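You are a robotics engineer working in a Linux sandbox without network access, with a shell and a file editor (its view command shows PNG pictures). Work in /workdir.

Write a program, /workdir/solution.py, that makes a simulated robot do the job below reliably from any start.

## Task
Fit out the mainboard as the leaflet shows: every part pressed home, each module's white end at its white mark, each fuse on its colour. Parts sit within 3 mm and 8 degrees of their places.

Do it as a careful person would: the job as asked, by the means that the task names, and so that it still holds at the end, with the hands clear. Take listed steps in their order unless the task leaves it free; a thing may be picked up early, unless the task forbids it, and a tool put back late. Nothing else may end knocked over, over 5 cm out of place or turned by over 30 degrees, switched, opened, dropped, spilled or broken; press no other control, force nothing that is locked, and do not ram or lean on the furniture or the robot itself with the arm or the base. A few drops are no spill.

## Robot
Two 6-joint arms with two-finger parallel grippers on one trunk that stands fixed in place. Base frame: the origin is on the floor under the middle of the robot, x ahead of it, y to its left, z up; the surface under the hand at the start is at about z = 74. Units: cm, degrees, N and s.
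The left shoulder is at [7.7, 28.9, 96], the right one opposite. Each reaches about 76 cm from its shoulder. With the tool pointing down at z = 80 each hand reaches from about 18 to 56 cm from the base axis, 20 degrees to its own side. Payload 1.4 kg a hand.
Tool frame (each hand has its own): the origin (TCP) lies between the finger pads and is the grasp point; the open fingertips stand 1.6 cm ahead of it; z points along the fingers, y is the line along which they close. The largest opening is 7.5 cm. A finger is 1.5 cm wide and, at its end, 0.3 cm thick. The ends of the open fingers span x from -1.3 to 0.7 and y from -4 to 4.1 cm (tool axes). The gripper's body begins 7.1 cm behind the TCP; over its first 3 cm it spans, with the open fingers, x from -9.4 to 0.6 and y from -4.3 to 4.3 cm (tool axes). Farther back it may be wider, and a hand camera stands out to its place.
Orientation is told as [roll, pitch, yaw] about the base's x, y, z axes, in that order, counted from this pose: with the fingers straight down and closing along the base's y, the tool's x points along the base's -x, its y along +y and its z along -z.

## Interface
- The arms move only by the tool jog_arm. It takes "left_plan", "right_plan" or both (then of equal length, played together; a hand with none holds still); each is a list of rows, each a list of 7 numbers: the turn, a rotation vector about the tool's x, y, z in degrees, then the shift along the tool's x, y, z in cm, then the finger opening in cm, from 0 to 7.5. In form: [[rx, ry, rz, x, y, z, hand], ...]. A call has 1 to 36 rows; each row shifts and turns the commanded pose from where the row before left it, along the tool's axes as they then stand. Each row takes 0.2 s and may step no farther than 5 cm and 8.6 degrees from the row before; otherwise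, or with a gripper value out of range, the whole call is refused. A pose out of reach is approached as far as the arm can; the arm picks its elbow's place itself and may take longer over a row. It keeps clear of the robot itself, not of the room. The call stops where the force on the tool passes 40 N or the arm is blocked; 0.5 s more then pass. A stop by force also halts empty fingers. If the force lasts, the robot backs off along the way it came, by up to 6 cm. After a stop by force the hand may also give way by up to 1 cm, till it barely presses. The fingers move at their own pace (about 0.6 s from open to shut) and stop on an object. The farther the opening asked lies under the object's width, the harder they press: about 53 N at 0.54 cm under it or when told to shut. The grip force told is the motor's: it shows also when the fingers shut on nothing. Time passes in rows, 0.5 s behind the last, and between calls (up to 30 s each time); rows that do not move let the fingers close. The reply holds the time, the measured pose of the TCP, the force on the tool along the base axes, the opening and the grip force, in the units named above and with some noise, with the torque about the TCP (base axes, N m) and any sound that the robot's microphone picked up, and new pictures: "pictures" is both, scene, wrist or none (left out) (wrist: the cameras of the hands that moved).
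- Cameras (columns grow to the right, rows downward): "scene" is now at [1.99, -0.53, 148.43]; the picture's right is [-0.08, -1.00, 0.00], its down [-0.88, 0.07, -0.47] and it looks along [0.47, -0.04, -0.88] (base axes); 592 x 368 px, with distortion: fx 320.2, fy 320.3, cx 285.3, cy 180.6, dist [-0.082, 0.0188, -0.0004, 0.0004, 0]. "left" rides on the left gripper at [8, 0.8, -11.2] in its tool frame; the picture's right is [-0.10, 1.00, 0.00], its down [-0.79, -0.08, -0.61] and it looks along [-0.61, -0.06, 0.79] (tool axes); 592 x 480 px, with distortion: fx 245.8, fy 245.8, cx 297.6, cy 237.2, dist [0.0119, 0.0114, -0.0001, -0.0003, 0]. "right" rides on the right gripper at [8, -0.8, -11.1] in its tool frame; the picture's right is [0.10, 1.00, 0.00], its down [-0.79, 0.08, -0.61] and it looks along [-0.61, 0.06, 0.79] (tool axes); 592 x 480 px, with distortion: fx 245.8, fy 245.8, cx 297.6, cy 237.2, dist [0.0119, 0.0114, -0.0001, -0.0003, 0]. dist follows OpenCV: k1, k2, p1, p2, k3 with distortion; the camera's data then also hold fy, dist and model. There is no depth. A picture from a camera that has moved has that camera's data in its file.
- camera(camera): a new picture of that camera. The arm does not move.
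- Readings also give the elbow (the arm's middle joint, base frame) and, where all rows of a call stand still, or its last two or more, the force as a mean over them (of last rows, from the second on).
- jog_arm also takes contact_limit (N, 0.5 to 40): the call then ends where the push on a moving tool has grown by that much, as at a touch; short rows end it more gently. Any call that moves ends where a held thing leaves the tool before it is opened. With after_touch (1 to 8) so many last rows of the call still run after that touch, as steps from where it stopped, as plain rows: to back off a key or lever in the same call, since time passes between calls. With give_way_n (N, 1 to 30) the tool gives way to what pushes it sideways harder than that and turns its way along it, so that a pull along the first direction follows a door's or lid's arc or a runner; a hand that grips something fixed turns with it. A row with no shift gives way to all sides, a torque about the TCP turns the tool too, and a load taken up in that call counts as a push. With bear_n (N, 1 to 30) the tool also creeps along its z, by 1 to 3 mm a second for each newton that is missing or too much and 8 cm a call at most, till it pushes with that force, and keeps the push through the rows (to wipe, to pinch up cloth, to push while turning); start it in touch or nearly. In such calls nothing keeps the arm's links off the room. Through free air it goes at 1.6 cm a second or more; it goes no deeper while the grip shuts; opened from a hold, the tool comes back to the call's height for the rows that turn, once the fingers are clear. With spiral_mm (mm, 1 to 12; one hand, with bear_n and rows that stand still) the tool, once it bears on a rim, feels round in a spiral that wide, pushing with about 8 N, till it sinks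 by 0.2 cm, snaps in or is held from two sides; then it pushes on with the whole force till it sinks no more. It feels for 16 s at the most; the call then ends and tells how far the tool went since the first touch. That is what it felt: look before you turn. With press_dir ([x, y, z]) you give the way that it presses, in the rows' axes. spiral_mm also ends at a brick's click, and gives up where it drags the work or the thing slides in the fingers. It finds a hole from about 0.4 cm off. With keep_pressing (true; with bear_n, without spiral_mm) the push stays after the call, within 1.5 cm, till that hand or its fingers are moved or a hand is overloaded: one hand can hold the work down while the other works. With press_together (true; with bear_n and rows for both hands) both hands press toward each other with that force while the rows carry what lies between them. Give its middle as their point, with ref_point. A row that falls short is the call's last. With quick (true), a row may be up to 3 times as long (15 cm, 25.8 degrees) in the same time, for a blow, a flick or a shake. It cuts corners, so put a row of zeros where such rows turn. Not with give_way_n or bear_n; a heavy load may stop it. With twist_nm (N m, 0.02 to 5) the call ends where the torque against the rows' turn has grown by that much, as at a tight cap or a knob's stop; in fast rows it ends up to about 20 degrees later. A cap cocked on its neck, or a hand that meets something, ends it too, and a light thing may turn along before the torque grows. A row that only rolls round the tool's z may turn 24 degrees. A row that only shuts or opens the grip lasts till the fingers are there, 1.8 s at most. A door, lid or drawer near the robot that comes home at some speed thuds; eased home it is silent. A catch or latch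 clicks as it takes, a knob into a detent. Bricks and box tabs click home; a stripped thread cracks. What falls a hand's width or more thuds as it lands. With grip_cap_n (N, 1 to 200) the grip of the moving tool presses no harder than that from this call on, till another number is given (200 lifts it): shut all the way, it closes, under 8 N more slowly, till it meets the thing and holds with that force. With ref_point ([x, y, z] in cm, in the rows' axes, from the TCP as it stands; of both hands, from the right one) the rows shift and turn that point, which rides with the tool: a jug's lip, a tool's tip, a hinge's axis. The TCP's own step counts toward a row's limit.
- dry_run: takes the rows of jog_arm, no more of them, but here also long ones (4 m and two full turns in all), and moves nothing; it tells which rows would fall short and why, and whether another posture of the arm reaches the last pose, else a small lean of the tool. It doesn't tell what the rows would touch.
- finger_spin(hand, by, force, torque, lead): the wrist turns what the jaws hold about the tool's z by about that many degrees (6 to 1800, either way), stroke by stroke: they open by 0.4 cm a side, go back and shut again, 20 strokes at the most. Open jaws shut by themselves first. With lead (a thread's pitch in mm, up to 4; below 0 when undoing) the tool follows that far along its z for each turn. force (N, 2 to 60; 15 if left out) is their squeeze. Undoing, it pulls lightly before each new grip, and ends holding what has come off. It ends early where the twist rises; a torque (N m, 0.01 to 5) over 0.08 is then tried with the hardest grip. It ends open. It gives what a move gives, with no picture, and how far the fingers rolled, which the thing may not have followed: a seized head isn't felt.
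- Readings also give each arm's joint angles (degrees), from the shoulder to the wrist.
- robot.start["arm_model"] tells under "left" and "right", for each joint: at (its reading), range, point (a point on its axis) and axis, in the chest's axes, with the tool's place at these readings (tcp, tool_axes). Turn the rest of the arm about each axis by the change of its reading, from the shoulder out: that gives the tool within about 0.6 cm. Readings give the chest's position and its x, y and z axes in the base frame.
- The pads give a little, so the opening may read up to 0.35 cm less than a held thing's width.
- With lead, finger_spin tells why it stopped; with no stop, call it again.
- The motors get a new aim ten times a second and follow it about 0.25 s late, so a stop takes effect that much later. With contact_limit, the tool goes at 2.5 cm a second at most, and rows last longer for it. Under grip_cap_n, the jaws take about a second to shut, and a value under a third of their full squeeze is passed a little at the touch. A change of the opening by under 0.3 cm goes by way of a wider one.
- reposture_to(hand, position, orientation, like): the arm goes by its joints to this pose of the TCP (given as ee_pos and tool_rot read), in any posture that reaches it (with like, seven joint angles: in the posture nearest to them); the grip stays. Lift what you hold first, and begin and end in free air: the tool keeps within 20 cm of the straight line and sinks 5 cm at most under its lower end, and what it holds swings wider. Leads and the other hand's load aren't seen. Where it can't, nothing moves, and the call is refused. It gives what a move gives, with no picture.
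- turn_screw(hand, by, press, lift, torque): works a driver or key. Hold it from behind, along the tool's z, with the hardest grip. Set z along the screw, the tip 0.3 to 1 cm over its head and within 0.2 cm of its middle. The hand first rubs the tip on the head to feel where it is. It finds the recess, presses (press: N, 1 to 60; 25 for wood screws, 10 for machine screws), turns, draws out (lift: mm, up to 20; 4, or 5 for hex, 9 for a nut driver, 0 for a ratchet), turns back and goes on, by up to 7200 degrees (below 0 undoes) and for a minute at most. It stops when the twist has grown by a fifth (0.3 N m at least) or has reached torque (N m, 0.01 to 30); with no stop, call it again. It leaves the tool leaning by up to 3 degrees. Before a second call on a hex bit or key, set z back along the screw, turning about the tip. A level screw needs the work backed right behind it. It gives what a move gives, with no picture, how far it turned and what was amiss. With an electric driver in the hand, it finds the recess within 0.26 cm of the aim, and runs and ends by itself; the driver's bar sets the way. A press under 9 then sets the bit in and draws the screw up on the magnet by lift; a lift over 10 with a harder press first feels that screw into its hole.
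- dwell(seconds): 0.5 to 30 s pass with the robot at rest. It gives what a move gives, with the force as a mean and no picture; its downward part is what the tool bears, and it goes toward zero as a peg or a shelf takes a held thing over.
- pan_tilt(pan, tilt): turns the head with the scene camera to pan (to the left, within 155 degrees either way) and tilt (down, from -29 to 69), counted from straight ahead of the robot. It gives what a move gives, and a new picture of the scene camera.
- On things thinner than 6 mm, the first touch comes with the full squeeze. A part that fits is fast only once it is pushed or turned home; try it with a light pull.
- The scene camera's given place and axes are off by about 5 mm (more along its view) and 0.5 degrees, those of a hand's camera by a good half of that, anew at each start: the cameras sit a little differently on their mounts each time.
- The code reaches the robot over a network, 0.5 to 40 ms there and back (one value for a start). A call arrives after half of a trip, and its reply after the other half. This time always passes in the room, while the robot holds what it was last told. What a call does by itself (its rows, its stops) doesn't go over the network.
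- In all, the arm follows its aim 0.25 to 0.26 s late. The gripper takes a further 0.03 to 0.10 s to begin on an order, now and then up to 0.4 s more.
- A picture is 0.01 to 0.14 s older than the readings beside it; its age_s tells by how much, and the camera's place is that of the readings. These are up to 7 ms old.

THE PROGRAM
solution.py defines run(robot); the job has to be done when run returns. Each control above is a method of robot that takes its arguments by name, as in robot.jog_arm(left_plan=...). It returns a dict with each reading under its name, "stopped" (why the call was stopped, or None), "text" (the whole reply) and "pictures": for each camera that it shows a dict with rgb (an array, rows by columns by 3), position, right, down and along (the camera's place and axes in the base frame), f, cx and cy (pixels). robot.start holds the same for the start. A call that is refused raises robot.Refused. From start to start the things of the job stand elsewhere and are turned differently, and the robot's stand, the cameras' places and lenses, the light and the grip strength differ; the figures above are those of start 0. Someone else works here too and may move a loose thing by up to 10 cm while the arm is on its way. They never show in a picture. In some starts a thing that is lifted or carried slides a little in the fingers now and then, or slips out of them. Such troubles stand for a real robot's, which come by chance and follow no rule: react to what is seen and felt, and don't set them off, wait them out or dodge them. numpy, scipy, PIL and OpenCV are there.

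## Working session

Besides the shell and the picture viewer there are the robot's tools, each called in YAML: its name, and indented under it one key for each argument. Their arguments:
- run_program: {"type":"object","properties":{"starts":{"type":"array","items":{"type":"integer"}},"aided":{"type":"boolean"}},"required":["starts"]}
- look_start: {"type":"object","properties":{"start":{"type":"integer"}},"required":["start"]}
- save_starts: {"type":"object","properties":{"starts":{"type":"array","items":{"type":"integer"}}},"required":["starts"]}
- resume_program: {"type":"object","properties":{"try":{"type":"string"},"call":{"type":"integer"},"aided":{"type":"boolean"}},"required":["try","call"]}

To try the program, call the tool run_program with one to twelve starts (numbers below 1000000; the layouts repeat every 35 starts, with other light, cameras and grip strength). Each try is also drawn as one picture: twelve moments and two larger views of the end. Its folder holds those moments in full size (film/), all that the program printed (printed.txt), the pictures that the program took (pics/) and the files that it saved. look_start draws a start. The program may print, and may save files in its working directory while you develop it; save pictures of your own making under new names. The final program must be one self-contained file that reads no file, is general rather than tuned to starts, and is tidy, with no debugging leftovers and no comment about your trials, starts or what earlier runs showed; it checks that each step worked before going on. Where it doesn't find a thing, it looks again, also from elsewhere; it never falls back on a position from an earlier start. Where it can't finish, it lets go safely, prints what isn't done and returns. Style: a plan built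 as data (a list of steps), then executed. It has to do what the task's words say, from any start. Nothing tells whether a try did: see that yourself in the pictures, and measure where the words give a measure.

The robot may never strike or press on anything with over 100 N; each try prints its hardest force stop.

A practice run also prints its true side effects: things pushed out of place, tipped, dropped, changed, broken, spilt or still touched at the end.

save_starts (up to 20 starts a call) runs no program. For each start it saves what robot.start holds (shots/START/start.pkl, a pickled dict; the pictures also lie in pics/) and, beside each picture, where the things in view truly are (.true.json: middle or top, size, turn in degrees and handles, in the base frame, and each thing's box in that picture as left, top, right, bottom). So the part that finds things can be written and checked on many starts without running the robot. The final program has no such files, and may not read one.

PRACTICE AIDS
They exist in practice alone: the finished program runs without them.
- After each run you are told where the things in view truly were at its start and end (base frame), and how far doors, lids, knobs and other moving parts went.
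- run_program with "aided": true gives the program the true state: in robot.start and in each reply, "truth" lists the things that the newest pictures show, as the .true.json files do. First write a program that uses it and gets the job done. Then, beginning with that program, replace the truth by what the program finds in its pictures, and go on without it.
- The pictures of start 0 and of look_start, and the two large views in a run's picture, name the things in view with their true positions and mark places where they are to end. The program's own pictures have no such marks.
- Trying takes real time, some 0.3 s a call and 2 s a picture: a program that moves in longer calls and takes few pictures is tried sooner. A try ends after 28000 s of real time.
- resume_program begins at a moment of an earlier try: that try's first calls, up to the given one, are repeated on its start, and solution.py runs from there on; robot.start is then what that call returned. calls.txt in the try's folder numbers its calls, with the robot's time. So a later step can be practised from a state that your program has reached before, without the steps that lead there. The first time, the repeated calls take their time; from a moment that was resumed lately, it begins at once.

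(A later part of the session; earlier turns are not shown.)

```bash
cd /workdir && cat src/s6_bench.py
```

```text
# ---------------------------------------------------------------------------------------- bench

def columns(places, heights):
    """The points at some heights over each of some places on the table."""
    return np.insert(places, 2, TABLE, -1)[..., None, :] + np.outer(heights, Z)


def cell(spot):
    """The index of the place nearest to a spot."""
    return tuple(((spot[:2] - Ground.CORNER) // 0.5).clip(0, np.array(Bench.PLACES.shape[:2]) - 1).astype(int))


class Bench:
    """What is known of the table and the things on it, and how to move over it."""

    LEVELS, WALL, SLOPE = np.array([0, 0.8, 1.6, 2.4, 3.2, 4.5, 6]), 28.0, 1.6
    PLACES = Ground.CORNER + 0.5 * (np.moveaxis(np.indices((180, 248)), 0, -1) + 0.5)

    def __init__(self, robot):
        self.robot, self.arms = robot, [Arm(robot, "left"), Arm(robot, "right")]
        self.board, self.rack, self.loose, self.seated = None, None, [], []
        self.extent = self.inland = np.zeros(self.PLACES.shape[:2], bool)  # the places that may be, and surely are, on the table
        self.clutter = np.zeros(self.PLACES.shape[:2], "f4")  # how high other things stand on them
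        self.busy, self.eyes = None, [np.zeros(3)]

    def fitted(self, board):
        return [(BOARD, board), *[(shape, board @ seat) for shape, seat in self.seated]]

    def things(self, but=None):
        board = [] if self.board is None else self.fitted(self.board)
        return [*board, *self.stand(), *[part.thing for part in self.loose if part is not but]]

    def supports(self):
        """What a part may lie on or lean on."""
        return Ground([*self.fitted(self.board), *self.stand()])

    def ground(self, but=None):
        return Ground(self.things(but), np.where(self.clutter > 0, TABLE + self.clutter, -1000).astype("f4"))

    def way(self, arm, pose, points):
        """The poses by which a hand, with some points on it, gets to a pose over whatever lies between."""
        ground, direct, routes = self.ground(), np.array(arm.route(pose)), []
        bow = np.sin(np.linspace(0, np.pi, len(direct))).clip(0) ** 0.5
        for detour in (0, -7, 7, -14):
            route = np.array([shifted(step, X * detour * share) for step, share in zip(direct, bow)])
            swept = carry_all(route, points)
            lifts = (ground.floor(swept) + 0.5 - swept[..., 2]).max(1).clip(0)
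            route[:, 2, 3] += maximum_filter1d(lifts, 7)
            routes.append((lifts.max() + 0.8 * abs(detour) + max(0, -4 - arm.ease(route).min()), route))
        route = min(routes, key=lambda option: option[0])[1]
        P('  travel', [round(r[0], 1) for r in routes], len(route)) if routes[0][0] > 9 else 0  #D
        return [*route[:-1:2], route[-1], pose]

    def travel(self, arm, pose, grip=None, near=1.2):
        """Take a hand near to a pose, after parking the other."""
        if self.busy not in (None, arm):
            self.park(self.busy)
        self.busy = arm
        points = np.vstack([hand_points(round(arm.opening, 1)), *([carry(grip.held, grip.kind.shape.points)] if grip else [])])
        arm.rebase()
        for _ in range(3):
            arm.follow(arm.lead(self.way(arm, pose, points), 3 if grip else 4.8), rest=1)
            arm.rebase()
            miss = twist_between(arm.tool, pose)
            if within(miss, near, 3 * near):
                return
            P('  missed', miss)  #D
        raise Stopped(f"the {arm.side} hand fell short")

    def glide(self, arm, pose):
        """Travel to a pose to look from, for which coming near is good enough."""
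        arm.opening = WIDEST
        with suppress(Stopped):
            self.travel(arm, pose, near=5)

    def free_spots(self, ground, count=14):
        """Some well spread places on the bare table, as roomy and as handy for the arms as can be had."""
        free = self.inland & (cv2.resize(ground.layers[0], self.extent.shape[::-1], interpolation=cv2.INTER_AREA) < -999)
        room, spots = cv2.distanceTransform(free.astype("u1"), cv2.DIST_L2, 5) * 0.5, []
        merit = np.where(room > 3.2, np.minimum(room, 6) - 0.1 * norm(self.PLACES - [36, self.board[1, 3] / 2]), -np.inf)
        while len(spots) < count and merit.max() > -np.inf:
            spots.append(self.PLACES[np.unravel_index(merit.argmax(), merit.shape)])
            merit[norm(self.PLACES - spots[-1]) < 5] = -np.inf
        return spots

    def park(self, arm):
        self.busy = arm
        self.travel(arm, frame((23, 0, TABLE + 25) + 47 * arm.outward, pointing(30 * arm.outward[1], 0)), near=5)
        self.busy = None

    def outlooks(self, arm, points):
        """Safe poses for a hand to look from, and how well, from 0 to 1, each one shows each point."""
        grid = itertools.product(range(20, 64, 6), range(-12, 40, 7), (11, 18), range(-75, 76, 30), (15, 0, -15, -30), (-15, 0, 15))
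        poses = np.array([frame((x, 0, TABLE + z) + y * arm.outward, pointing(*angles)) for x, y, z, *angles in grid])
        poses = poses[arm.ease(poses) > 5]
        hands = carry_all(poses, np.vstack([HAND.points, fingers(WIDEST).points]))
        poses = poses[(hands[..., 2] > self.ground().floor(hands) + 1.5).all(1)]
        local = (points - poses[:, None, :3, 3]) @ poses[:, :3, :3]
        return poses, arm.field.sees(local, 20) * plainness(points - carry_all(poses, arm.mount[None, :3, 3]))

    def set_up(self):
        """Find the board from above, then calibrate both arms on it; give the pictures taken."""
        for arm in self.arms:
            arm.find_fingers([self.robot.start["pictures"][arm.side]])
            self.park(arm)
        for pan, tilt in ((0, 58), (15, 50), (-15, 50), (0, 67)):
            picture = self.robot.pan_tilt(pan=pan, tilt=tilt)["pictures"]["scene"]
            overview = View(picture, camera_pose(picture))
            found = locate_board(overview, frame((48, 0, TABLE)), 18, range(-12, 13, 6))
            P('overview', found.share, found.count, found.pose[:3, 3], turn_of(found.pose))  #D
            if found.share > 0.6:
                break
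        else:
            raise Trouble("the board is not to be seen")
        self.board = rough = frame((*found.pose[:2, 3], TABLE), turn(Z * turn_of(found.pose)[2]))
        self.find_table(overview)
        sightings, shots = [], []
        for arm in self.arms:
            poses, merits = self.outlooks(arm, carry(self.board, [(x, y, DECK) for x in (-6, 0, 6) for y in (-9, 0, 9)]))
            poses = poses[((merits > 0).sum(1) >= 7) & (merits.sum(1) > 2.2)]
            postures = arm.angles(poses) * [2, 2, 2, 1, 1, 0.4]
            chosen, pictures = [norm(postures - postures.mean(0)).argmin()], []
            while len(chosen) < 7:
                chosen.append(norm(postures[:, None] - postures[chosen]).min(1).argmax())
            P('calibration views', len(poses))  #D
            for pose in poses[chosen]:
                self.glide(arm, pose)
                pictures.append(arm.picture())
                shots.append((arm, arm.read, pictures[-1]))
                view = arm.view(pictures[-1], arm.read)
                found = locate_board(view, self.board, 4)
                P(arm.side, found.share, found.count, twist_between(self.board, found.pose))  #D
                if found.share > 0.6 and found.count > 150:
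                    sightings.append((arm, arm.read, inverse(view.pose) @ found.pose))
                    self.board = calibrate(self.arms, rough, sightings)
            arm.find_fingers(pictures)
        self.board = calibrate(self.arms, rough, sightings)
        overview.pose = self.board @ inverse(rough) @ overview.pose
        P('calibrated', self.board[:3, 3], turn_of(self.board), *[arm.errors[:7] for arm in self.arms])  #D
        self.find_table(overview)
        return [arm.view(picture, read) for arm, read, picture in shots]

    def find_table(self, view):
        """Mark the places on the table, and wall off those where the leaflet, leaning back, hides its far edge."""
        bare = view.shows_table(columns(self.PLACES, np.arange(0, 60, 2)), [(BOARD, self.board)])
        _, labels, stats, _ = cv2.connectedComponentsWithStats(bare[..., 0].astype("u1"))
        largest = (labels == 1 + stats[1:, cv2.CC_STAT_AREA].argmax()).astype("u1")
        table = cv2.fillConvexPoly(0 * largest, cv2.convexHull(cv2.findNonZero(largest)), 1)
        walled = (~bare.any(-1) & (self.PLACES[..., 0] > self.board[0, 3] + 8)).astype("u1")
        walled = cv2.morphologyEx(walled, cv2.MORPH_OPEN, np.ones((5, 15)))
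        behind = maximum_filter1d(0.5 * walled.cumsum(0), 17, axis=1)
        self.clutter = (walled * np.minimum(1 + self.SLOPE * behind, self.WALL)).astype("f4")
        self.extent = cv2.dilate(table, np.ones((13, 13))) > cv2.dilate(walled, np.ones((5, 5)))
        self.inland = cv2.erode(table, np.ones((5, 5))) > 0
        self.chart([view], self.extent)

    def chart(self, views, region):
        """Set how high unknown things stand: up to where the bare table shows through the air above them."""
        region = region & self.inland
        points = columns(self.PLACES[region], self.LEVELS)
        seen, clear = np.zeros((2, *points.shape[:2]))
        for view in views:
            steep = unit(points - view.eye)[..., 2] < -0.5
            seen += steep & view.sees(points)
            clear += steep & view.shows_table(points, self.things())
        empty = (clear >= np.maximum(1, 0.3 * seen)) | (self.LEVELS == self.LEVELS[-1])
        self.clutter[region] = np.where(seen[:, 0] > 0, self.LEVELS[empty.argmax(1)], self.clutter[region])

    def scan(self, points, enough):
        """Views, from new places if possible, that between them show points about `enough` well."""
        options = [(arm, *self.outlooks(arm, points)) for arm in self.arms]
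        shown, chosen = np.zeros(len(points)), []
        while len(chosen) < 12:
            gains = [(np.minimum(shown + merits, enough) - shown).sum(1) * (1 if arm is self.busy else 0.9)
                     * (0.6 + 0.08 * norm(carry_all(poses, arm.mount[None, :3, 3]) - self.eyes).min(1).clip(0, 5))
                     for arm, poses, merits in options]
            side = np.argmax([gain.max() for gain in gains])
            arm, poses, merits = options[side]
            best = gains[side].argmax()
            if gains[side][best] < 0.015 * enough * len(points):
                break
            chosen.append((arm, poses[best]))
            shown = np.minimum(shown + merits[best], enough)
            self.eyes.append(carry(poses[best], arm.mount[:3, 3]))
        P('scan', len(chosen), 'cover', np.percentile(shown / enough, [1, 5, 20, 50]))  #D
        views = []
        for arm, pose in sorted(chosen, key=lambda choice: (choice[0] is not self.busy, choice[0].side, choice[1][0, 3])):
            self.glide(arm, pose)
            views.append(arm.look())
        return views

    def survey(self, centre, radius, kinds, awry=True, views=()):
        """Find anew what lies within a radius of a point."""
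        region = self.extent & (norm(self.PLACES - centre[:2]) < radius)
        stride, enough = (5, 0.8) if radius > 15 else (3, 2.4)
        views = [*views, *self.scan(columns(self.PLACES[::stride, ::stride][region[::stride, ::stride]], [1])[:, 0], enough)]
        self.loose = [part for part in self.loose if part.kind not in kinds or not region[cell(part.middle)]]
        dump('survey', (views, [], self.board, self.extent, self.clutter, [(a.errors, a.mount, a.given_mount) for a in self.arms], centre, radius, [(s, p) for s, p in self.seated], self.rack, [(p.kind.name, p.pose) for p in self.loose]))  #D
        self.find_rack(views, region)
        self.find_parts(views, region, kinds, awry)
        self.chart(views, region)

    def find_rack(self, views, region):
        """Fit the fuse stand to the best of the white patches of about its size."""
        found = []
        for view in views:
            for _, spot, area in view.blobs([("white",)], self.fitted(self.board), TABLE + 0.5):
                if 14 < area < 55 and region[cell(spot)] and view.merit(spot) > 0.25:
                    pose, patch = frame((*spot[:2], TABLE)), Patch(view, spot + (CUBE - 0.5) * [11, 11, 1], 1.5, cells=80)
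                    tries = [patch.slide(RACK, spun(pose, RACK, angle), {PAINT["black"]: 4}) for angle in range(0, 180, 6)]
                    rack = fit(RACK, max(tries, key=lambda m: m[0])[1], [view], (), [0.6, 0.6, 0.15, 0.5, 0.5, 5], (5, 3, 2, 2))
                    found.append((rack.share * min(1, rack.count / 120) * patch.agreement(RACK, rack.pose, "white"), rack.pose))
        P('racks', np.array([q for q, _ in found]), [pose[:2, 3].round(1).tolist() for q, pose in found if q > .4][:3]); LAST['racks'] = found  #D
        best, pose = max(found, key=lambda rack: rack[0], default=(0, None))
        self.rack = pose if best > 0.4 else self.rack

    def strays(self, view, things):
        """The hue, place and merit of each patch in a view that may be a part other than some known things."""
        patches = [(hue, spot, view.merit(spot) * min(area, 1.5)) for hue, spot, area in view.blobs(HUES, things, TABLE + 1)
                   if 0.3 < area < 10 and self.extent[cell(spot)] and view.merit(spot) > 0.3]
        rings = np.reshape([spot for _, spot, _ in patches], (-1, 1, 3)) + [3 * turn(Z * angle)[0] for angle in range(0, 360, 20)]
        in_the_open = view.shows_table(rings, things).sum(1) > 0.4 * view.sees(rings).sum(1)
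        return list(itertools.compress(patches, in_the_open))

    def find_parts(self, views, region, kinds, awry):
        """Add the parts of some kinds that lie in a region; with `awry` also toppled ones and those on the board."""
        seeds, tried = [], []
        for view in views:
            board = view.mask([carry(self.board, BOARD.points)], 0)
            seeds += [(view, hue, spot, merit) for hue, spot, merit in self.strays(view, self.things_in(view) if awry else self.things())
                      if region[cell(spot)] and (awry or not view.read_off(board, view.project(spot)[0]))]
        supports = self.supports()
        for view, hue, spot, _ in sorted(seeds, key=lambda seed: -seed[3]):
            pixel = view.project(spot)[0]
            known = [part for part in self.loose if part.kind.hue in hue
                     and cv2.pointPolygonTest(view.outline(around(*part.thing, 0.3)), pixel, False) > 0]
            if known or sum(its_hue is hue and norm(spot - its_spot) < 2 for its_hue, its_spot in tried) >= 2:
                continue
            tried.append((hue, spot))
            middle = view.on_level(pixel, supports.level(spot) + 0.7)
            witnesses = sorted((other for other in views if other is not view and other.merit(middle) > 0.2),
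                               key=lambda other: -other.merit(middle + 2.4 * (CUBE - 0.5)).mean())[:3]
            leaning = supports.close_to(spot)
            guesses = [(kind, pose) for kind in kinds if kind.hue in hue for pose in attitudes(kind, awry, leaning)]
            part = guesses and identify([view, *witnesses], middle - 0.7 * Z, guesses, self.things(), leaning)
            P('seed', spot[:2], len(guesses), len(witnesses), part and (part.kind.name, part.middle, round(part.quality, 2))); LAST.setdefault('found', []).append((view, part, self.things()))  #D
            taken = [other.middle for other in self.loose] + [carry(pose, shape.middle) for shape, pose in self.fitted(self.board)[1:]]
            if part and part.quality > 0.62 and all(norm(part.middle - middle) > 1.2 for middle in taken):
                part.awry = awry or part.kind in FUSES.values()
                self.loose.append(self.settle(part, view))

    def settle(self, part, view):
        """Move a part along the line of sight, which tells least about it, until it rests on what is under it."""
        ray = unit(part.middle - view.eye)
        if part.pose[2, 2] > 0.9 and self.on_board(part):
            return part
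        if part.pose[2, 2] > 0.9 and part.kind in FUSES.values() and self.rack is not None:
            for seat in (self.rack @ frame((0, y, RACK_SEAT)) for y in RACK_Y):
                if norm(np.cross(carry(seat, part.kind.shape.middle) - part.middle, ray)) < 0.8:
                    part.pose = seat
                    return part
        steps = np.linspace(-1.5, 1.5, 61)
        gaps = self.supports().clearance(carry(part.pose, part.kind.shape.edge_points) + steps[:, None, None] * ray)
        part.pose = shifted(part.pose, ray * steps[(abs(gaps) + 0.1 * abs(steps)).argmin()])
        return part

    def on_board(self, part):
        return (abs(carry(inverse(self.board), part.middle)[:2]) < BOARD.high[1] * np.array([0.7, 1])).all()

    def stand(self):
        return [] if self.rack is None else [(RACK, self.rack)]

    def see_rack(self, view, spot):
        """Bring the rack's pose up to date if it is close to a spot; tell whether nothing says that it has gone."""
        if self.rack is None or not Ground(self.stand()).close_to(spot):
            return True
        others = [*self.fitted(self.board), *[part.thing for part in self.loose]]
        slid = Patch(view, carry(self.rack, RACK.points), 1.2, others, 80).slide(RACK, self.rack, {PAINT["black"]: 4})[1]
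        fits = [fit(RACK, pose, [view], others, [0.4, 0.4, 0.15, 0.5, 0.5, 3], (7, 5, 3, 2, 2)) for pose in (self.rack, slid)]
        found = max(fits, key=lambda option: option.count)
        P('  rack', found.share, found.count, twist_between(self.rack, found.pose), in_sight(view, RACK, self.rack, others))  #D
        if found.share > 0.45:
            self.rack = found.pose
        return found.share > 0.45 or in_sight(view, RACK, self.rack, others) < 0.3

    def things_in(self, view):
        """The known things, with the board where a view has it."""
        return [*self.fitted(self.see_board(view, self.board)), *self.stand(), *[part.thing for part in self.loose]]

    def see_board(self, view, guess, others=()):
        """The board's pose as a view has it."""
        others = [*self.fitted(guess)[1:], *others]
        found = fit(BOARD, guess, [view], others, [0.6, 0.6, 0.6, 1, 1, 1], (10, 7, 5, 3, 2, 2))
        if found.share < 0.55 and found.count > 40:
            found = max(found, locate_board(view, guess, 1.8, others=others), key=lambda option: option.share)
        P('  board', found.share, found.count, twist_between(guess, found.pose))  #D
        return found.pose
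```

```bash
cd /workdir && sed -n 1,260p src/s7_job.py
```

```text
# ------------------------------------------------------------------------------------------ job

@dataclass(frozen=True)
class Step:
    name: str
    kind: Kind
    at: tuple  # the socket's middle on the board

    @property
    def seat(self):
        return frame((*self.at, self.kind.rim - self.kind.depth))


PLAN = [
    Step("screen module", SCREEN, (-4.2, 4.3)),
    Step("processor module", PROCESSOR, (-4.0, 8.5)),
    *[Step(f"driver module {n}", DRIVER, (1.2, y)) for n, y in enumerate(AXES_Y, 1)],
    *[Step(f"relay {n}", RELAY, (x, -0.5)) for n, x in enumerate(RELAY_X, 1)],
    *[Step(f"{colour} fuse", FUSES[colour], (-4.0, y)) for colour, y in FUSE_Y.items()],
    *[Step(f"terminal plug {n}", PLUG, (5.55, y)) for n, y in enumerate(AXES_Y, 1)],
]


def sight_slack(view, point, along, across, angle):
    """A fit's slack that differs along the line of sight, where a picture tells least, and across it."""
    ray = unit(point - view.eye)
    slack = np.diag([across ** 2] * 3 + [angle ** 2] * 3)
    slack[:3, :3] += (along ** 2 - across ** 2) * np.outer(ray, ray)
    return slack


class Grip:
    """A part in a hand."""

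    def __init__(self, arm, kind, axis, pose):
        """`axis` is the part's own axis along which the flat pads hold it square and in their middle, if any."""
        self.arm, self.kind, self.axis, self.held = arm, kind, axis, inverse(arm.tool) @ pose
        way = Y if axis is None else self.held[:3, axis] * np.sign(self.held[1, axis])
        pivot = carry(self.held, kind.grip)
        self.held = frame(pivot * [1, 0, 1], turn(np.degrees(np.cross(way, Y)))) @ frame(-pivot) @ self.held

    @property
    def pose(self):
        return self.arm.tool @ self.held

    def tool_for(self, pose):
        return pose @ inverse(self.held)

    def refit(self, view, others, along, across, angle, start=np.zeros(6)):
        """Fit the part in the hand, letting it slide and pivot between the pads, from a twist in the tool's axes."""
        shape, closing, pivot = self.kind.shape, self.arm.tool[:3, 1], frame(carry(self.held, self.kind.grip))
        tightness = np.linalg.inv(sight_slack(view, carry(self.pose, shape.middle), along, across, angle))
        tightness[:3, :3] += np.outer(closing, closing) / 0.04 ** 2
        tightness[3:, 3:] += (np.eye(3) - np.outer(closing, closing)) / 0.4 ** 2
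        pose = self.arm.tool @ pivot @ nudge(start) @ inverse(pivot) @ self.held
        return fit(shape, pose, [view], others, np.linalg.inv(tightness), (4, 3, 2, 2))

    def feel(self):
        """Make sure that the fingers' opening suits the part."""
        if self.arm.gap < 0.25:
            raise Trouble(f"the {self.kind.name} is not in the hand")
        if self.axis is not None and not -0.5 < self.arm.gap - self.kind.widths[self.axis] < 0.45:
            raise Trouble(f"the {self.kind.name} is not square in the fingers")

    def check(self, view, others, fresh=False):
        """Follow the part if it has moved in the fingers, as it may well have if the grip is `fresh`; tell how well it shows."""
        kind, small = self.kind, self.kind in FUSES.values()
        self.feel()
        if self.axis is None:
            return 0.6
        poses = [self.refit(view, others, *slack).pose for slack in ((0.002, 0.004, 0.1), (0.15 if fresh else 0.05, 0.25, 2))]
        merits = [judge(view, kind, pose, others) + bonus for pose, bonus in zip(poses, (0 if fresh else 0.07, 0))]
        if max(merits) < 0.5:
            ray = unit(carry(self.pose, kind.grip) - view.eye) @ self.arm.tool[:3, :3]
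            for slide, angle in itertools.product((-0.7, -0.35, 0, 0.35, 0.7), (0,) if small else (-14, 0, 14)):
                start = np.r_[slide * unit(np.cross(ray, Y)), Y * angle]
                poses.append(self.refit(view, others, 0.08 if small else 0.2, 0.25, 2 if small else 6, start).pose)
                merits.append(judge(view, kind, poses[-1], others) - (0.18 if angle else 0.12))
        P('  held', np.array(merits[:2]), max(merits), np.argmax(merits), twist_between(self.held, inverse(self.arm.tool) @ poses[np.argmax(merits)]), 'gap', self.arm.gap)  #D
        self.held = inverse(self.arm.tool) @ poses[np.argmax(merits)]
        return max(merits)


class Touch:
    """Where a held part that bears on its socket truly is.

    Pictures of it all err alike, most of all along the line of sight.  The odds of each such error
    are weighed, touch after touch, by where the part can have come to rest: in the socket, on its
    rim or beside it.
    """

    def __init__(self, kind, ray, closing):
        self.kind, self.thin = kind, kind in FUSES.values()
        steps = 0.03 * np.moveaxis(np.mgrid[-24:25, -24:25, -9:10], 0, -1)
        self.errors = steps @ np.array([ray, unit(np.cross(closing, Z)), closing])
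        self.odds = ((1 + (steps / [0.28, 0.16 if self.thin else 0.08, 0.05]) ** 2) ** -2.5).prod(-1)
        self.error, self.entered, self.astray = np.zeros(3), 0.0, 0.0

    def weigh(self, off, pushed):
        """Take in how far from its seat the part appears, after a light touch or after it was `pushed`."""
        def bell(values, spread):
            return np.exp(-0.5 * (values / spread) ** 2)

        def centred(play):
            return expit((play + 0.07 * self.thin - abs(x)) / 0.025) * expit((play - abs(y)) / 0.025)

        x, y, z = np.moveaxis(off[:3] + self.errors, -1, 0)
        rim, ledge = self.kind.depth + 0.03 * (not pushed), 0.35 if self.thin else 2 if self.kind is PLUG else 0.25
        funnel = np.interp(z, [rim - 0.25, rim - 0.05], [0.08, 0.16])
        sunk = 4 * bell(z if pushed else z - rim + 0.2, 0.08) + 0.7 * ((z > 0) & (z < rim - 0.05 - 0.1 * pushed))
        cases = np.array([centred(funnel) * 0.16 / funnel * sunk,
                          (1 - 0.9 * centred(0.12)) * expit((ledge + 0.05 - abs(y)) / 0.03) * 8 * bell(z - rim, 0.05),
                          expit((abs(y) - ledge) / 0.03) * (1.5 * bell(z + 0.05, 0.15) + 0.3 * (z < rim)),
                          np.full_like(z, 0.02)])
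        cases *= gaussian_filter(self.odds, (0.5, 0.5 + self.thin * (1 + 2.5 * pushed + 4 * self.astray), 0.3))
        cases /= cases.sum()
        self.odds, (self.entered, _, self.astray, _) = cases.sum(0), cases.sum((1, 2, 3))
        self.error = self.errors.reshape(-1, 3)[gaussian_filter(self.odds, 1.5).argmax()]
        P('  touch', 'in', self.entered, 'astray', self.astray, 'error', self.error)  #D


class Job(Bench):
    """Moves the parts from the table into their sockets."""

    def __init__(self, robot):
        super().__init__(robot)
        self.grip, self.move = None, None
        self.site = None      # where the hand is at work
        self.upset = False    # whether something has gone wrong there
        self.plugged = False  # whether the next socket may hold its part

    def wanted(self):
        return [kind for kind in KINDS if any(step.kind is kind for step in PLAN[len(self.seated):])]

    def lacks(self, kind):
        """Whether fewer parts of a kind are known to lie about than are still needed."""
        return sum(part.kind is kind for part in self.loose) < sum(step.kind is kind for step in PLAN[len(self.seated):])

    def recognise(self, view, part):
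        """Bring a part's pose up to date from a close view; tell whether it lies much as was thought."""
        kind, before = part.kind, part.pose
        self.see_rack(view, part.middle)
        others, spot = self.things(part), np.r_[part.middle[:2], foot(*part.thing)]
        found = identify([view], spot, [(kind, shifted(before, -spot))], others, False, 2)
        LAST['prior'] = found and round(found.quality, 2)  #D
        if not found or found.quality < 0.82:
            leaning = part.awry and self.supports().close_to(part.middle)
            other = identify([view], spot, [(kind, pose) for pose in attitudes(kind, part.awry, leaning)], others, leaning, 2)
            if other and (not found or other.quality > found.quality + 0.08 * part.awry):
                found = other
        P('hover', LAST['prior'], found and found.quality, found and twist_between(before, found.pose), LAST['options']); snap(G, view, [(found or part).thing], 'hover'); dump('hover', (kind.name, view, self.busy.tool, self.busy.gap, (found or part).pose, others))  #D
        if not found or found.quality < 0.58:
            self.loose.remove(part)
            raise Trouble(f"the {kind.name} is no longer where it was")
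        found = self.settle(found, view) if part.awry else found
        part.pose = max(lookalikes(kind, found.pose), key=lambda pose: np.trace(inverse(before) @ pose))
        return norm(turn_of(inverse(before) @ part.pose)) < 9

    def make_sure_of_room(self, view, spot):
        """Raise the alarm if a part has turned up near a spot."""
        ground = self.ground()
        for _, stray, _ in self.strays(view, self.things()):
            if norm(stray - spot) < 5.5 and not ground.close_to(stray):
                self.clutter[cell(stray)] = 2.4
                raise Trouble("something new lies in the way")

    def sight(self, move):
        """Look at a part from just over it; tell whether the hold that was planned still suits it."""
        arm, part = move.arm, move.part
        arm.opening, self.site = min(move.opening + 1.8, WIDEST), part.middle
        self.travel(arm, above(move.tool, 5.5))
        view = arm.look()
        if not self.recognise(view, part):
            return False
        self.make_sure_of_room(view, part.middle)
        part.sightings += 1
        return part.sightings > 2 or np.isfinite(move.style.costs(part, [arm], self.ground(part))[0, move.hold])

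    def track(self, move):
        """Refit a part that the hand is about to take; tell how far the hand is from its hold."""
        part, shape, view = move.part, move.part.kind.shape, move.arm.look()
        self.see_rack(view, part.middle)
        others = self.things(part)
        old, merits = part.pose, []  #D
        if in_sight(view, *part.thing, others) > 0.5:
            poses = [part.pose, Patch(view, around(*part.thing, 0.2), 0.9, others).slide(*part.thing)[1]]
            poses = [fit(shape, pose, [view], others, sight_slack(view, part.middle, 0.3, 0.3, 1.5), (5, 3, 2, 2)).pose for pose in poses]
            merits = [judge(view, part.kind, pose, others) for pose in poses]
            P('  merits', np.array(merits)) if max(merits) < 0.35 else 0; snap(G, view, [part.thing], 'lost') if max(merits) < 0.35 else 0  #D
            if max(merits) < 0.35:
                raise Trouble(f"the {part.kind.name} is not between the fingers")
            part.pose = poses[int(merits[1] > merits[0] + 0.03)]
        P('look', np.array(merits), twist_between(old, part.pose), 'tips over foot', carry(move.arm.tool, FINGERTIPS)[:, 2].min() - foot(*part.thing), 'F', move.arm.lift, 'off', twist_between(move.tool, move.arm.tool)); snap(G, view, [part.thing], 'look'); dump('look', (part.kind.name, view, move.arm.tool, move.arm.gap, part.pose, others))  #D
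        return twist_between(move.tool, move.arm.tool)

    def straddle(self, move):
        """Lower the open fingers on both sides of a part: till they touch down, if it lies flat."""
        arm, part = move.arm, move.part

        def tips_at(height):
            return shifted(move.tool, Z * (height - carry(move.tool, FINGERTIPS)[:, 2].min()))

        arm.opening = min(move.opening, WIDEST)
        for _ in range(3):
            arm.move(tips_at(carry(part.pose, part.kind.shape.points)[:, 2].max() + 0.5), pace=1)
            off = self.track(move)
            arm.rebase()
            if norm(off[:2]) < 0.6 * move.style.play:
                break
        tips = carry(move.tool, FINGERTIPS)[:, 2]
        if tips.min() < foot(*part.thing) + 0.4 and not move.style.lift:
            for attempt in range(4):
                arm.press(tips_at(foot(*part.thing) - 0.2), FINGERTIPS[tips.argmin()], [2, 4], rise=1.5)
                if norm(self.track(move)[:2]) < 0.25 or attempt == 3:
                    break
                arm.move(tips_at(foot(*part.thing) + 1.5))
                arm.rebase()
            arm.move()
            return
        arm.move(shifted(move.tool, Z * 0.1), pace=0.4)
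        for _ in range(3):
            if -0.2 < twist_between(move.tool, arm.tool)[2] < 0.15:
                break
            arm.rebase()
            arm.move(move.tool, pace=0.3)
        if self.track(move)[2] > 0.6:
            raise Trouble(f"the fingers do not get down beside the {part.kind.name}")

    def take(self, move):
        """Shut the fingers on a part and lift it; put it back unless it, and nothing else, has come along."""
        arm, part, kind = move.arm, move.part, move.part.kind
        self.loose.remove(part)
        grip, opening = Grip(arm, kind, None if move.style.skew else move.axis, part.pose), arm.opening
        arm.set_opening(0)
        down = arm.tool
        try:
            grip.feel()
            arm.rebase()
            arm.move(shifted(arm.tool, Z * 2), above(arm.tool, 3), pace=1)
            view, others = arm.look(), self.things()
            merit = grip.check(view, others, fresh=True)
            snap(G, view, [(kind.shape, grip.pose)], 'held'); dump('held', (kind.name, view, arm.tool, arm.gap, grip.pose, others))  #D
            lying = fit(*part.thing, [view], others, sight_slack(view, part.middle, 0.1, 0.4, 3), (7, 5, 3, 2)).pose
            P('  left behind?', merit, judge(view, kind, lying, others))  #D
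            if judge(view, kind, lying, others) > max(0.7, merit + 0.15):
                raise Trouble(f"the {kind.name} has not come along")
            if not self.see_rack(view, part.middle):
                raise Trouble(f"the rack has come along with the {kind.name}")
        except Trouble:
            if arm.gap > 0.25 and arm.tool[2, 3] > down[2, 3] + 0.5:
                with suppress(Stopped):
                    arm.move(shifted(down, Z * 2), shifted(down, Z * 0.1), pace=0.6)
            arm.set_opening(opening)
            raise
        self.grip = grip

    def let_go(self):
        arm, self.grip = self.grip.arm, None
        with suppress(Stopped):
            arm.move()
```

```bash
cd /workdir && sed -n 261,500p src/s7_job.py
```

```text
        arm.set_opening(arm.gap + 2 * RELEASE_PLAY + 0.1)
        arm.rebase()
        arm.move(shifted(arm.tool, Z * 3), pace=0.9)

    def set_down(self, pose, wary=True):
        """Put the held part on the table."""
        grip, arm, kind, self.site = self.grip, self.grip.arm, self.grip.kind, pose[:3, 3]
        pose = shifted(pose, Z * (TABLE - foot(kind.shape, pose)))
        self.travel(arm, grip.tool_for(shifted(pose, Z * 3)), grip)
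        if wary:
            view = arm.look()
            grip.check(view, self.things())
            view.covered |= view.mask([around(kind.shape, grip.pose, 0.3)], 3)
            self.make_sure_of_room(view, pose[:3, 3])
        underside = (*carry(pose, kind.shape.middle)[:2], TABLE)
        arm.press(grip.tool_for(shifted(pose, -Z * 0.3)), carry(grip.held @ inverse(pose), underside), [2, 4], rise=1.5)
        P('set down', arm.lift, twist_between(pose, grip.pose))  #D
        self.loose.insert(0, Part(kind, at_rest(kind, shifted(pose, (grip.pose - pose)[:3, 3])), awry=not upright(pose)))
        self.let_go()

    def unload(self):
        """Put the held part down wherever that is easiest."""
        grip, ground = self.grip, self.ground()
        stops = stopovers(RESTS[grip.kind], self.free_spots(ground))
        tools = grip.tool_for(stops)
        costs = awkwardness(tools, [round(grip.arm.gap + 1.2, 1)], [grip.arm], ground)[0] + 20 * ~natural(tools) - stops[:, 2, 2]
        costs += 3 * (TABLE - carry_all(tools, FINGERTIPS)[..., 2].min(1)).clip(0) + 0.03 * norm(tools[:, :3, 3] - grip.arm.tool[:3, 3])
        self.set_down(stops[costs.argmin()], wary=False)

    def gauge(self, seat, guess):
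        """The board as seen from here, how far the held part is from its seat, and the line of sight to it."""
        grip, arm, kind = self.grip, self.grip.arm, self.grip.kind
        view = arm.look()
        seen = self.see_board(view, guess, [(kind.shape, grip.pose)])
        grip.check(view, self.fitted(seen))
        off = twist_between(seat, inverse(seen) @ grip.pose)
        P('gauge', 'off', off, 'F', arm.lift, true_near(carry(grip.pose, kind.shape.middle))); snap(G, view, [(kind.shape, grip.pose), (BOARD, seen)], 'gauge'); dump('gauge', (kind.name, view, arm.tool, arm.gap, grip.pose, self.fitted(seen), seat))  #D
        return seen, off, unit(carry(grip.pose, kind.shape.middle) - view.eye) @ seen[:3, :3]

    def plug_in(self, seat):
        """Line the held part up over its socket, push it in and let go; `seat` is its pose on the board."""
        grip, arm, kind, bias = self.grip, self.grip.arm, self.grip.kind, np.zeros(6)

        def goal(height):
            return grip.tool_for(board @ frame(seat[:3, 3] + bias[:3] + Z * height, turn(bias[3:]) @ seat[:3, :3]))

        self.site = carry(self.board, seat[:3, 3])
        self.travel(arm, grip.tool_for(self.board @ shifted(seat, Z * (kind.depth + 2))), grip)
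        board, _, ray = self.gauge(seat, self.board)
        touch, ground, self.plugged = Touch(kind, ray, arm.tool[:3, 1] @ board[:3, :3]), self.ground(), True
        stir, most = ((0.22, 0.13, 1), 1.1) if touch.thin else ((0.3, 0.25, 1), 1.6)
        for attempt in range(16):
            if arm.ease(goal(0)) < -4 or not ground.room(carry(goal(0.3), np.vstack([HAND.points, HAND.edge_points]))):
                raise Trouble(f"the {kind.name} sits too badly in the fingers")
            home, point = goal(0), grip.held[:3, 3]
            arm.press(shifted(home, Z * (kind.depth - 0.15)), point, np.linspace(0.5, 5, 10), 2.2, stir, most)
            seen, off, _ = self.gauge(seat, board)
            touch.weigh(off, pushed=False)
            beside = touch.astray > 0.5
            if touch.entered > 0.2:
                to_hand = inverse(arm.tool) @ shifted(seen, Z * 0.25)
                arm.push(shifted(home, Z * (kind.depth - 0.3)), point)
                pushed = self.gauge(seat, arm.tool @ to_hand)[1]
                touch.weigh(pushed, pushed=True)
                P('PUSHED', kind.name, 'try', attempt, 'sink', off[2] - pushed[2], 'z', pushed[2])  #D
                if touch.entered > 0.5 and off[2] - pushed[2] > 0.15:
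                    break
            off[:3] += touch.error
            if beside:
                bias[:2] -= off[:2] * [0.15, 0.3] / max(1, abs(off[1]) / 0.45)
            else:
                bias -= off * [1, 1, 0, 0.6, 0.6, 0.6] * max(0.55, 0.85 - 0.1 * attempt)
        else:
            raise Trouble(f"the {kind.name} does not enter its socket")
        with suppress(Stopped):
            arm.press(home, point, [10, 0])
        self.let_go()

    def inspect(self, kind, seat):
        """The part at a seat as it appears from two sides, or None."""
        arm, pose, others = self.busy, self.board @ seat, self.fitted(self.board)
        corners, middle = around(kind.shape, pose, 0.8), carry(pose, kind.shape.middle)
        views = [view for view in [arm.look()] if view.merit(middle) > 0.1 and view.sees(around(kind.shape, pose, 0)).mean() > 0.7]
        poses, merits = self.outlooks(arm, corners)
        sights = unit(carry_all(poses, arm.mount[None, :3, 3])[:, 0] - middle)
        while len(views) < 2:
            parallax = norm(np.cross(sights, unit(views[0].eye - middle))).clip(0, 0.65) if views else 0.65
            self.glide(arm, poses[(merits.min(1) * parallax - 0.001 * norm(arm.angles(poses) - arm.angles(arm.tool))).argmax()])
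            views.append(arm.look())
        for view in views:
            view.pose = self.board @ inverse(self.see_board(view, self.board, [(kind.shape, pose)])) @ view.pose
        rough = identify(views, pose[:3, 3], [(kind, shifted(pose, -pose[:3, 3]))], others, True, 1.0)
        poses = [fit(kind.shape, start, views, others, [0.3, 0.3, 0.3, 3, 3, 3], (3, 2, 2)).pose
                 for start in [pose, shifted(pose, Z * 0.3), *([rough.pose] if rough else [])]]
        parts = [Part(kind, pose, np.mean([judge(view, kind, pose, others) for view in views]), True) for pose in poses]
        part = max(parts, key=lambda part: part.quality)
        P('seated?', kind.name, np.array([p.quality for p in parts]), twist_between(self.board @ seat @ frame(kind.shape.middle), part.pose @ frame(kind.shape.middle)), true_near(part.middle)); [snap(G, view, [part.thing, *others], 'seated') for view in views]; dump('seated', (kind.name, views, self.board, part.pose, others, seat))  #D
        return part if part.quality > 0.42 else None

    def press_home(self, part):
        """Push on the top of a plugged part with the shut fingertips."""
        over = np.r_[part.kind.grip[:2], 5]
        top, options = carry(part.pose, over - Z * part.kind.shape.cast(over, -Z[None])[0]), []
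        for yaw, tilt in itertools.product(range(-40, 41, 20), range(-40, 21, 10)):
            tip = FINGERTIPS.mean(0) if tilt == 0 else min(FINGERTIPS, key=lambda tip: pointing(yaw, tilt)[2] @ tip)
            options.append((frame(top, pointing(yaw, tilt)) @ frame(-tip), tip))
        costs = awkwardness(np.array([tool for tool, _ in options]), [0], self.arms, self.ground())
        side, best = np.unravel_index((costs - [[0.3 * (arm is self.busy)] for arm in self.arms]).argmin(), costs.shape)
        if np.isinf(costs[side, best]):
            return
        arm, (tool, tip) = self.arms[side], options[best]
        arm.opening = 0
        self.travel(arm, shifted(tool, Z * 2.5))
        seen = self.see_board(arm.look(), self.board, [part.thing])
        tool = seen @ inverse(self.board) @ shifted(tool, -Z * 0.15)
        for _ in range(5):
            arm.press(tool, tip, [1, 2, 4], rise=2)
            seen = self.see_board(arm.look(), seen, [part.thing])
            off = carry(self.board @ inverse(seen) @ arm.tool, tip) - top
            P('pressing', off)  #D
            if norm(off[:2]) < 0.25:
                arm.push(tool, tip)
                break
            tool = shifted(tool, off * [-0.7, -0.7, 0])
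        arm.move(shifted(tool, Z * 4))

    def make_fast(self, step):
        """Press a step's part until it is home; if it will not go, it counts as loose again."""
        kind, centre = step.kind, frame(step.kind.shape.middle)
        self.site = carry(self.board, step.seat[:3, 3])
        for attempt in range(3):
            part = self.inspect(kind, step.seat) or self.inspect(kind, step.seat)
            if not part:
                self.plugged = False
                raise Trouble(f"the {kind.name} is not in its socket")
            off = twist_between(self.board @ step.seat @ centre, part.pose @ centre)
            if attempt == 2 or off[2] < 0.12 + 0.03 * attempt and norm(off[3:]) < 5.5 or not within(off * [1, 1, 0, 1, 1, 1], 0.3, 14):
                break
            self.press_home(part)
        self.plugged = False
        self.loose = [other for other in self.loose if norm(other.middle - part.middle) > 1.2]
        if within(off, 0.23, 7):
            self.seated.append((kind.shape, step.seat))
        else:
            print(f"{step.name}: it sits wrongly")
            P('!!!!! sits wrongly', off)  #D
            self.loose.append(part)

    def choose(self, step, penalties):
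        """The best next move for a step, or None; a part that lies on the board goes first."""
        moves = []
        for part in self.loose:
            if part.kind is step.kind:
                ground = self.ground(part)
                moves.append(plan_move(part, self.board @ step.seat, self.arms, ground, self.free_spots(ground), penalties))
        return min(filter(None, moves), default=None,
                   key=lambda move: move.cost + 100 * max(0, 0.7 - move.part.quality) - 50 * self.on_board(move.part))

    def advance(self, step, penalties):
        """Bring a part that suits a step one move nearer to its socket, or else look for one."""
        self.move = move = self.choose(step, penalties)
        if not move:
            places = [part.middle for part in self.loose if part.kind is step.kind]
            self.survey(*((places[0], 6, self.wanted()) if places else (self.board[:3, 3], 50, [step.kind])))
            self.plugged = not any(part.kind is step.kind for part in self.loose)
            return
        T = move.tool; P('=====', step.name, move.arm.side, 'axis', move.axis, 'tilt', np.degrees(np.arctan2(T[2, 0], -T[2, 2])), move.part.middle, move.part.quality, tuple(vars(move.style).values()), 'cost', move.cost, 'stop', None if move.stop is None else move.stop[:2, 3])  #D
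        if not self.sight(move):
            return
        self.straddle(move)
        self.take(move)
        if move.stop is None:
            self.plug_in(inverse(self.board) @ move.seat)
        else:
            self.set_down(move.stop @ inverse(move.style.aim(move.part)) @ move.part.pose)

    def recover(self, step):
        """Free the working hand, and look anew at the place where things went wrong."""
        arm = self.busy
        if carry(arm.tool, FINGERTIPS)[:, 2].min() < TABLE + 5.5:
            with suppress(Stopped):
                arm.move(shifted(arm.tool, Z * 3), above(arm.tool, 4), pace=1)
        if self.grip and arm.gap > 0.3:
            self.plugged = False
            self.unload()
        elif self.grip:
            self.grip, self.site = None, self.grip.pose[:3, 3]
        if not self.plugged:
            self.survey(self.site, 12, self.wanted())
            if self.lacks(step.kind):
                self.survey(self.board[:3, 3], 50, [step.kind])
        self.upset = False

    def do(self, step):
        """Work on a step until its part is seen to be home."""
        penalties, done = np.zeros((len(self.arms), len(HOLDS[step.kind].tools))), len(self.seated)
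        for _ in range(40):
            dump('state', ({k: v for k, v in vars(self).items() if k in ('board', 'rack', 'extent', 'inland', 'clutter', 'site', 'upset', 'plugged')}, len(self.seated), [(p.kind.name, p.pose, p.quality, p.awry) for p in self.loose], [(a.errors, a.mount, a.given_mount, a.opening) for a in self.arms], self.busy and self.busy.side, self.grip and (self.grip.kind.name, self.grip.axis, self.grip.held), penalties))  #D
            try:
                if self.upset:
                    self.recover(step)
                elif self.plugged:
                    self.make_fast(step)
                else:
                    self.advance(step, penalties)
            except Trouble as trouble:
                print(f"{step.name}: {trouble}")
                P('!!!!!', step.name, trouble)  #D
                if self.move and not self.upset:
                    penalties[self.arms.index(self.move.arm)] += 2.5 * HOLDS[step.kind].like(self.move.hold)
                self.upset = True
            if len(self.seated) > done:
                return
        raise Trouble(f"giving up on the {step.name}")

    def withdraw(self):
        """Put down whatever is still held and take both hands clear of the work."""
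        with suppress(Trouble):
            if self.grip:
                self.unload()
        with suppress(Trouble):
            if self.busy:
                self.park(self.busy)


def run(robot):
    robot = Rec(robot)  #D
    job = Job(robot)
    try:
        views = job.set_up()
        job.survey(job.board[:3, 3], 36, KINDS, False, views)
        for step in PLAN:
            job.do(step)
    except (Trouble, robot.Refused) as trouble:
        print(trouble)
    job.withdraw()
    missing = [step.name for step in PLAN[len(job.seated):]]
    print("Not done: " + ", ".join(missing) if missing else "The mainboard is fitted out.")
```

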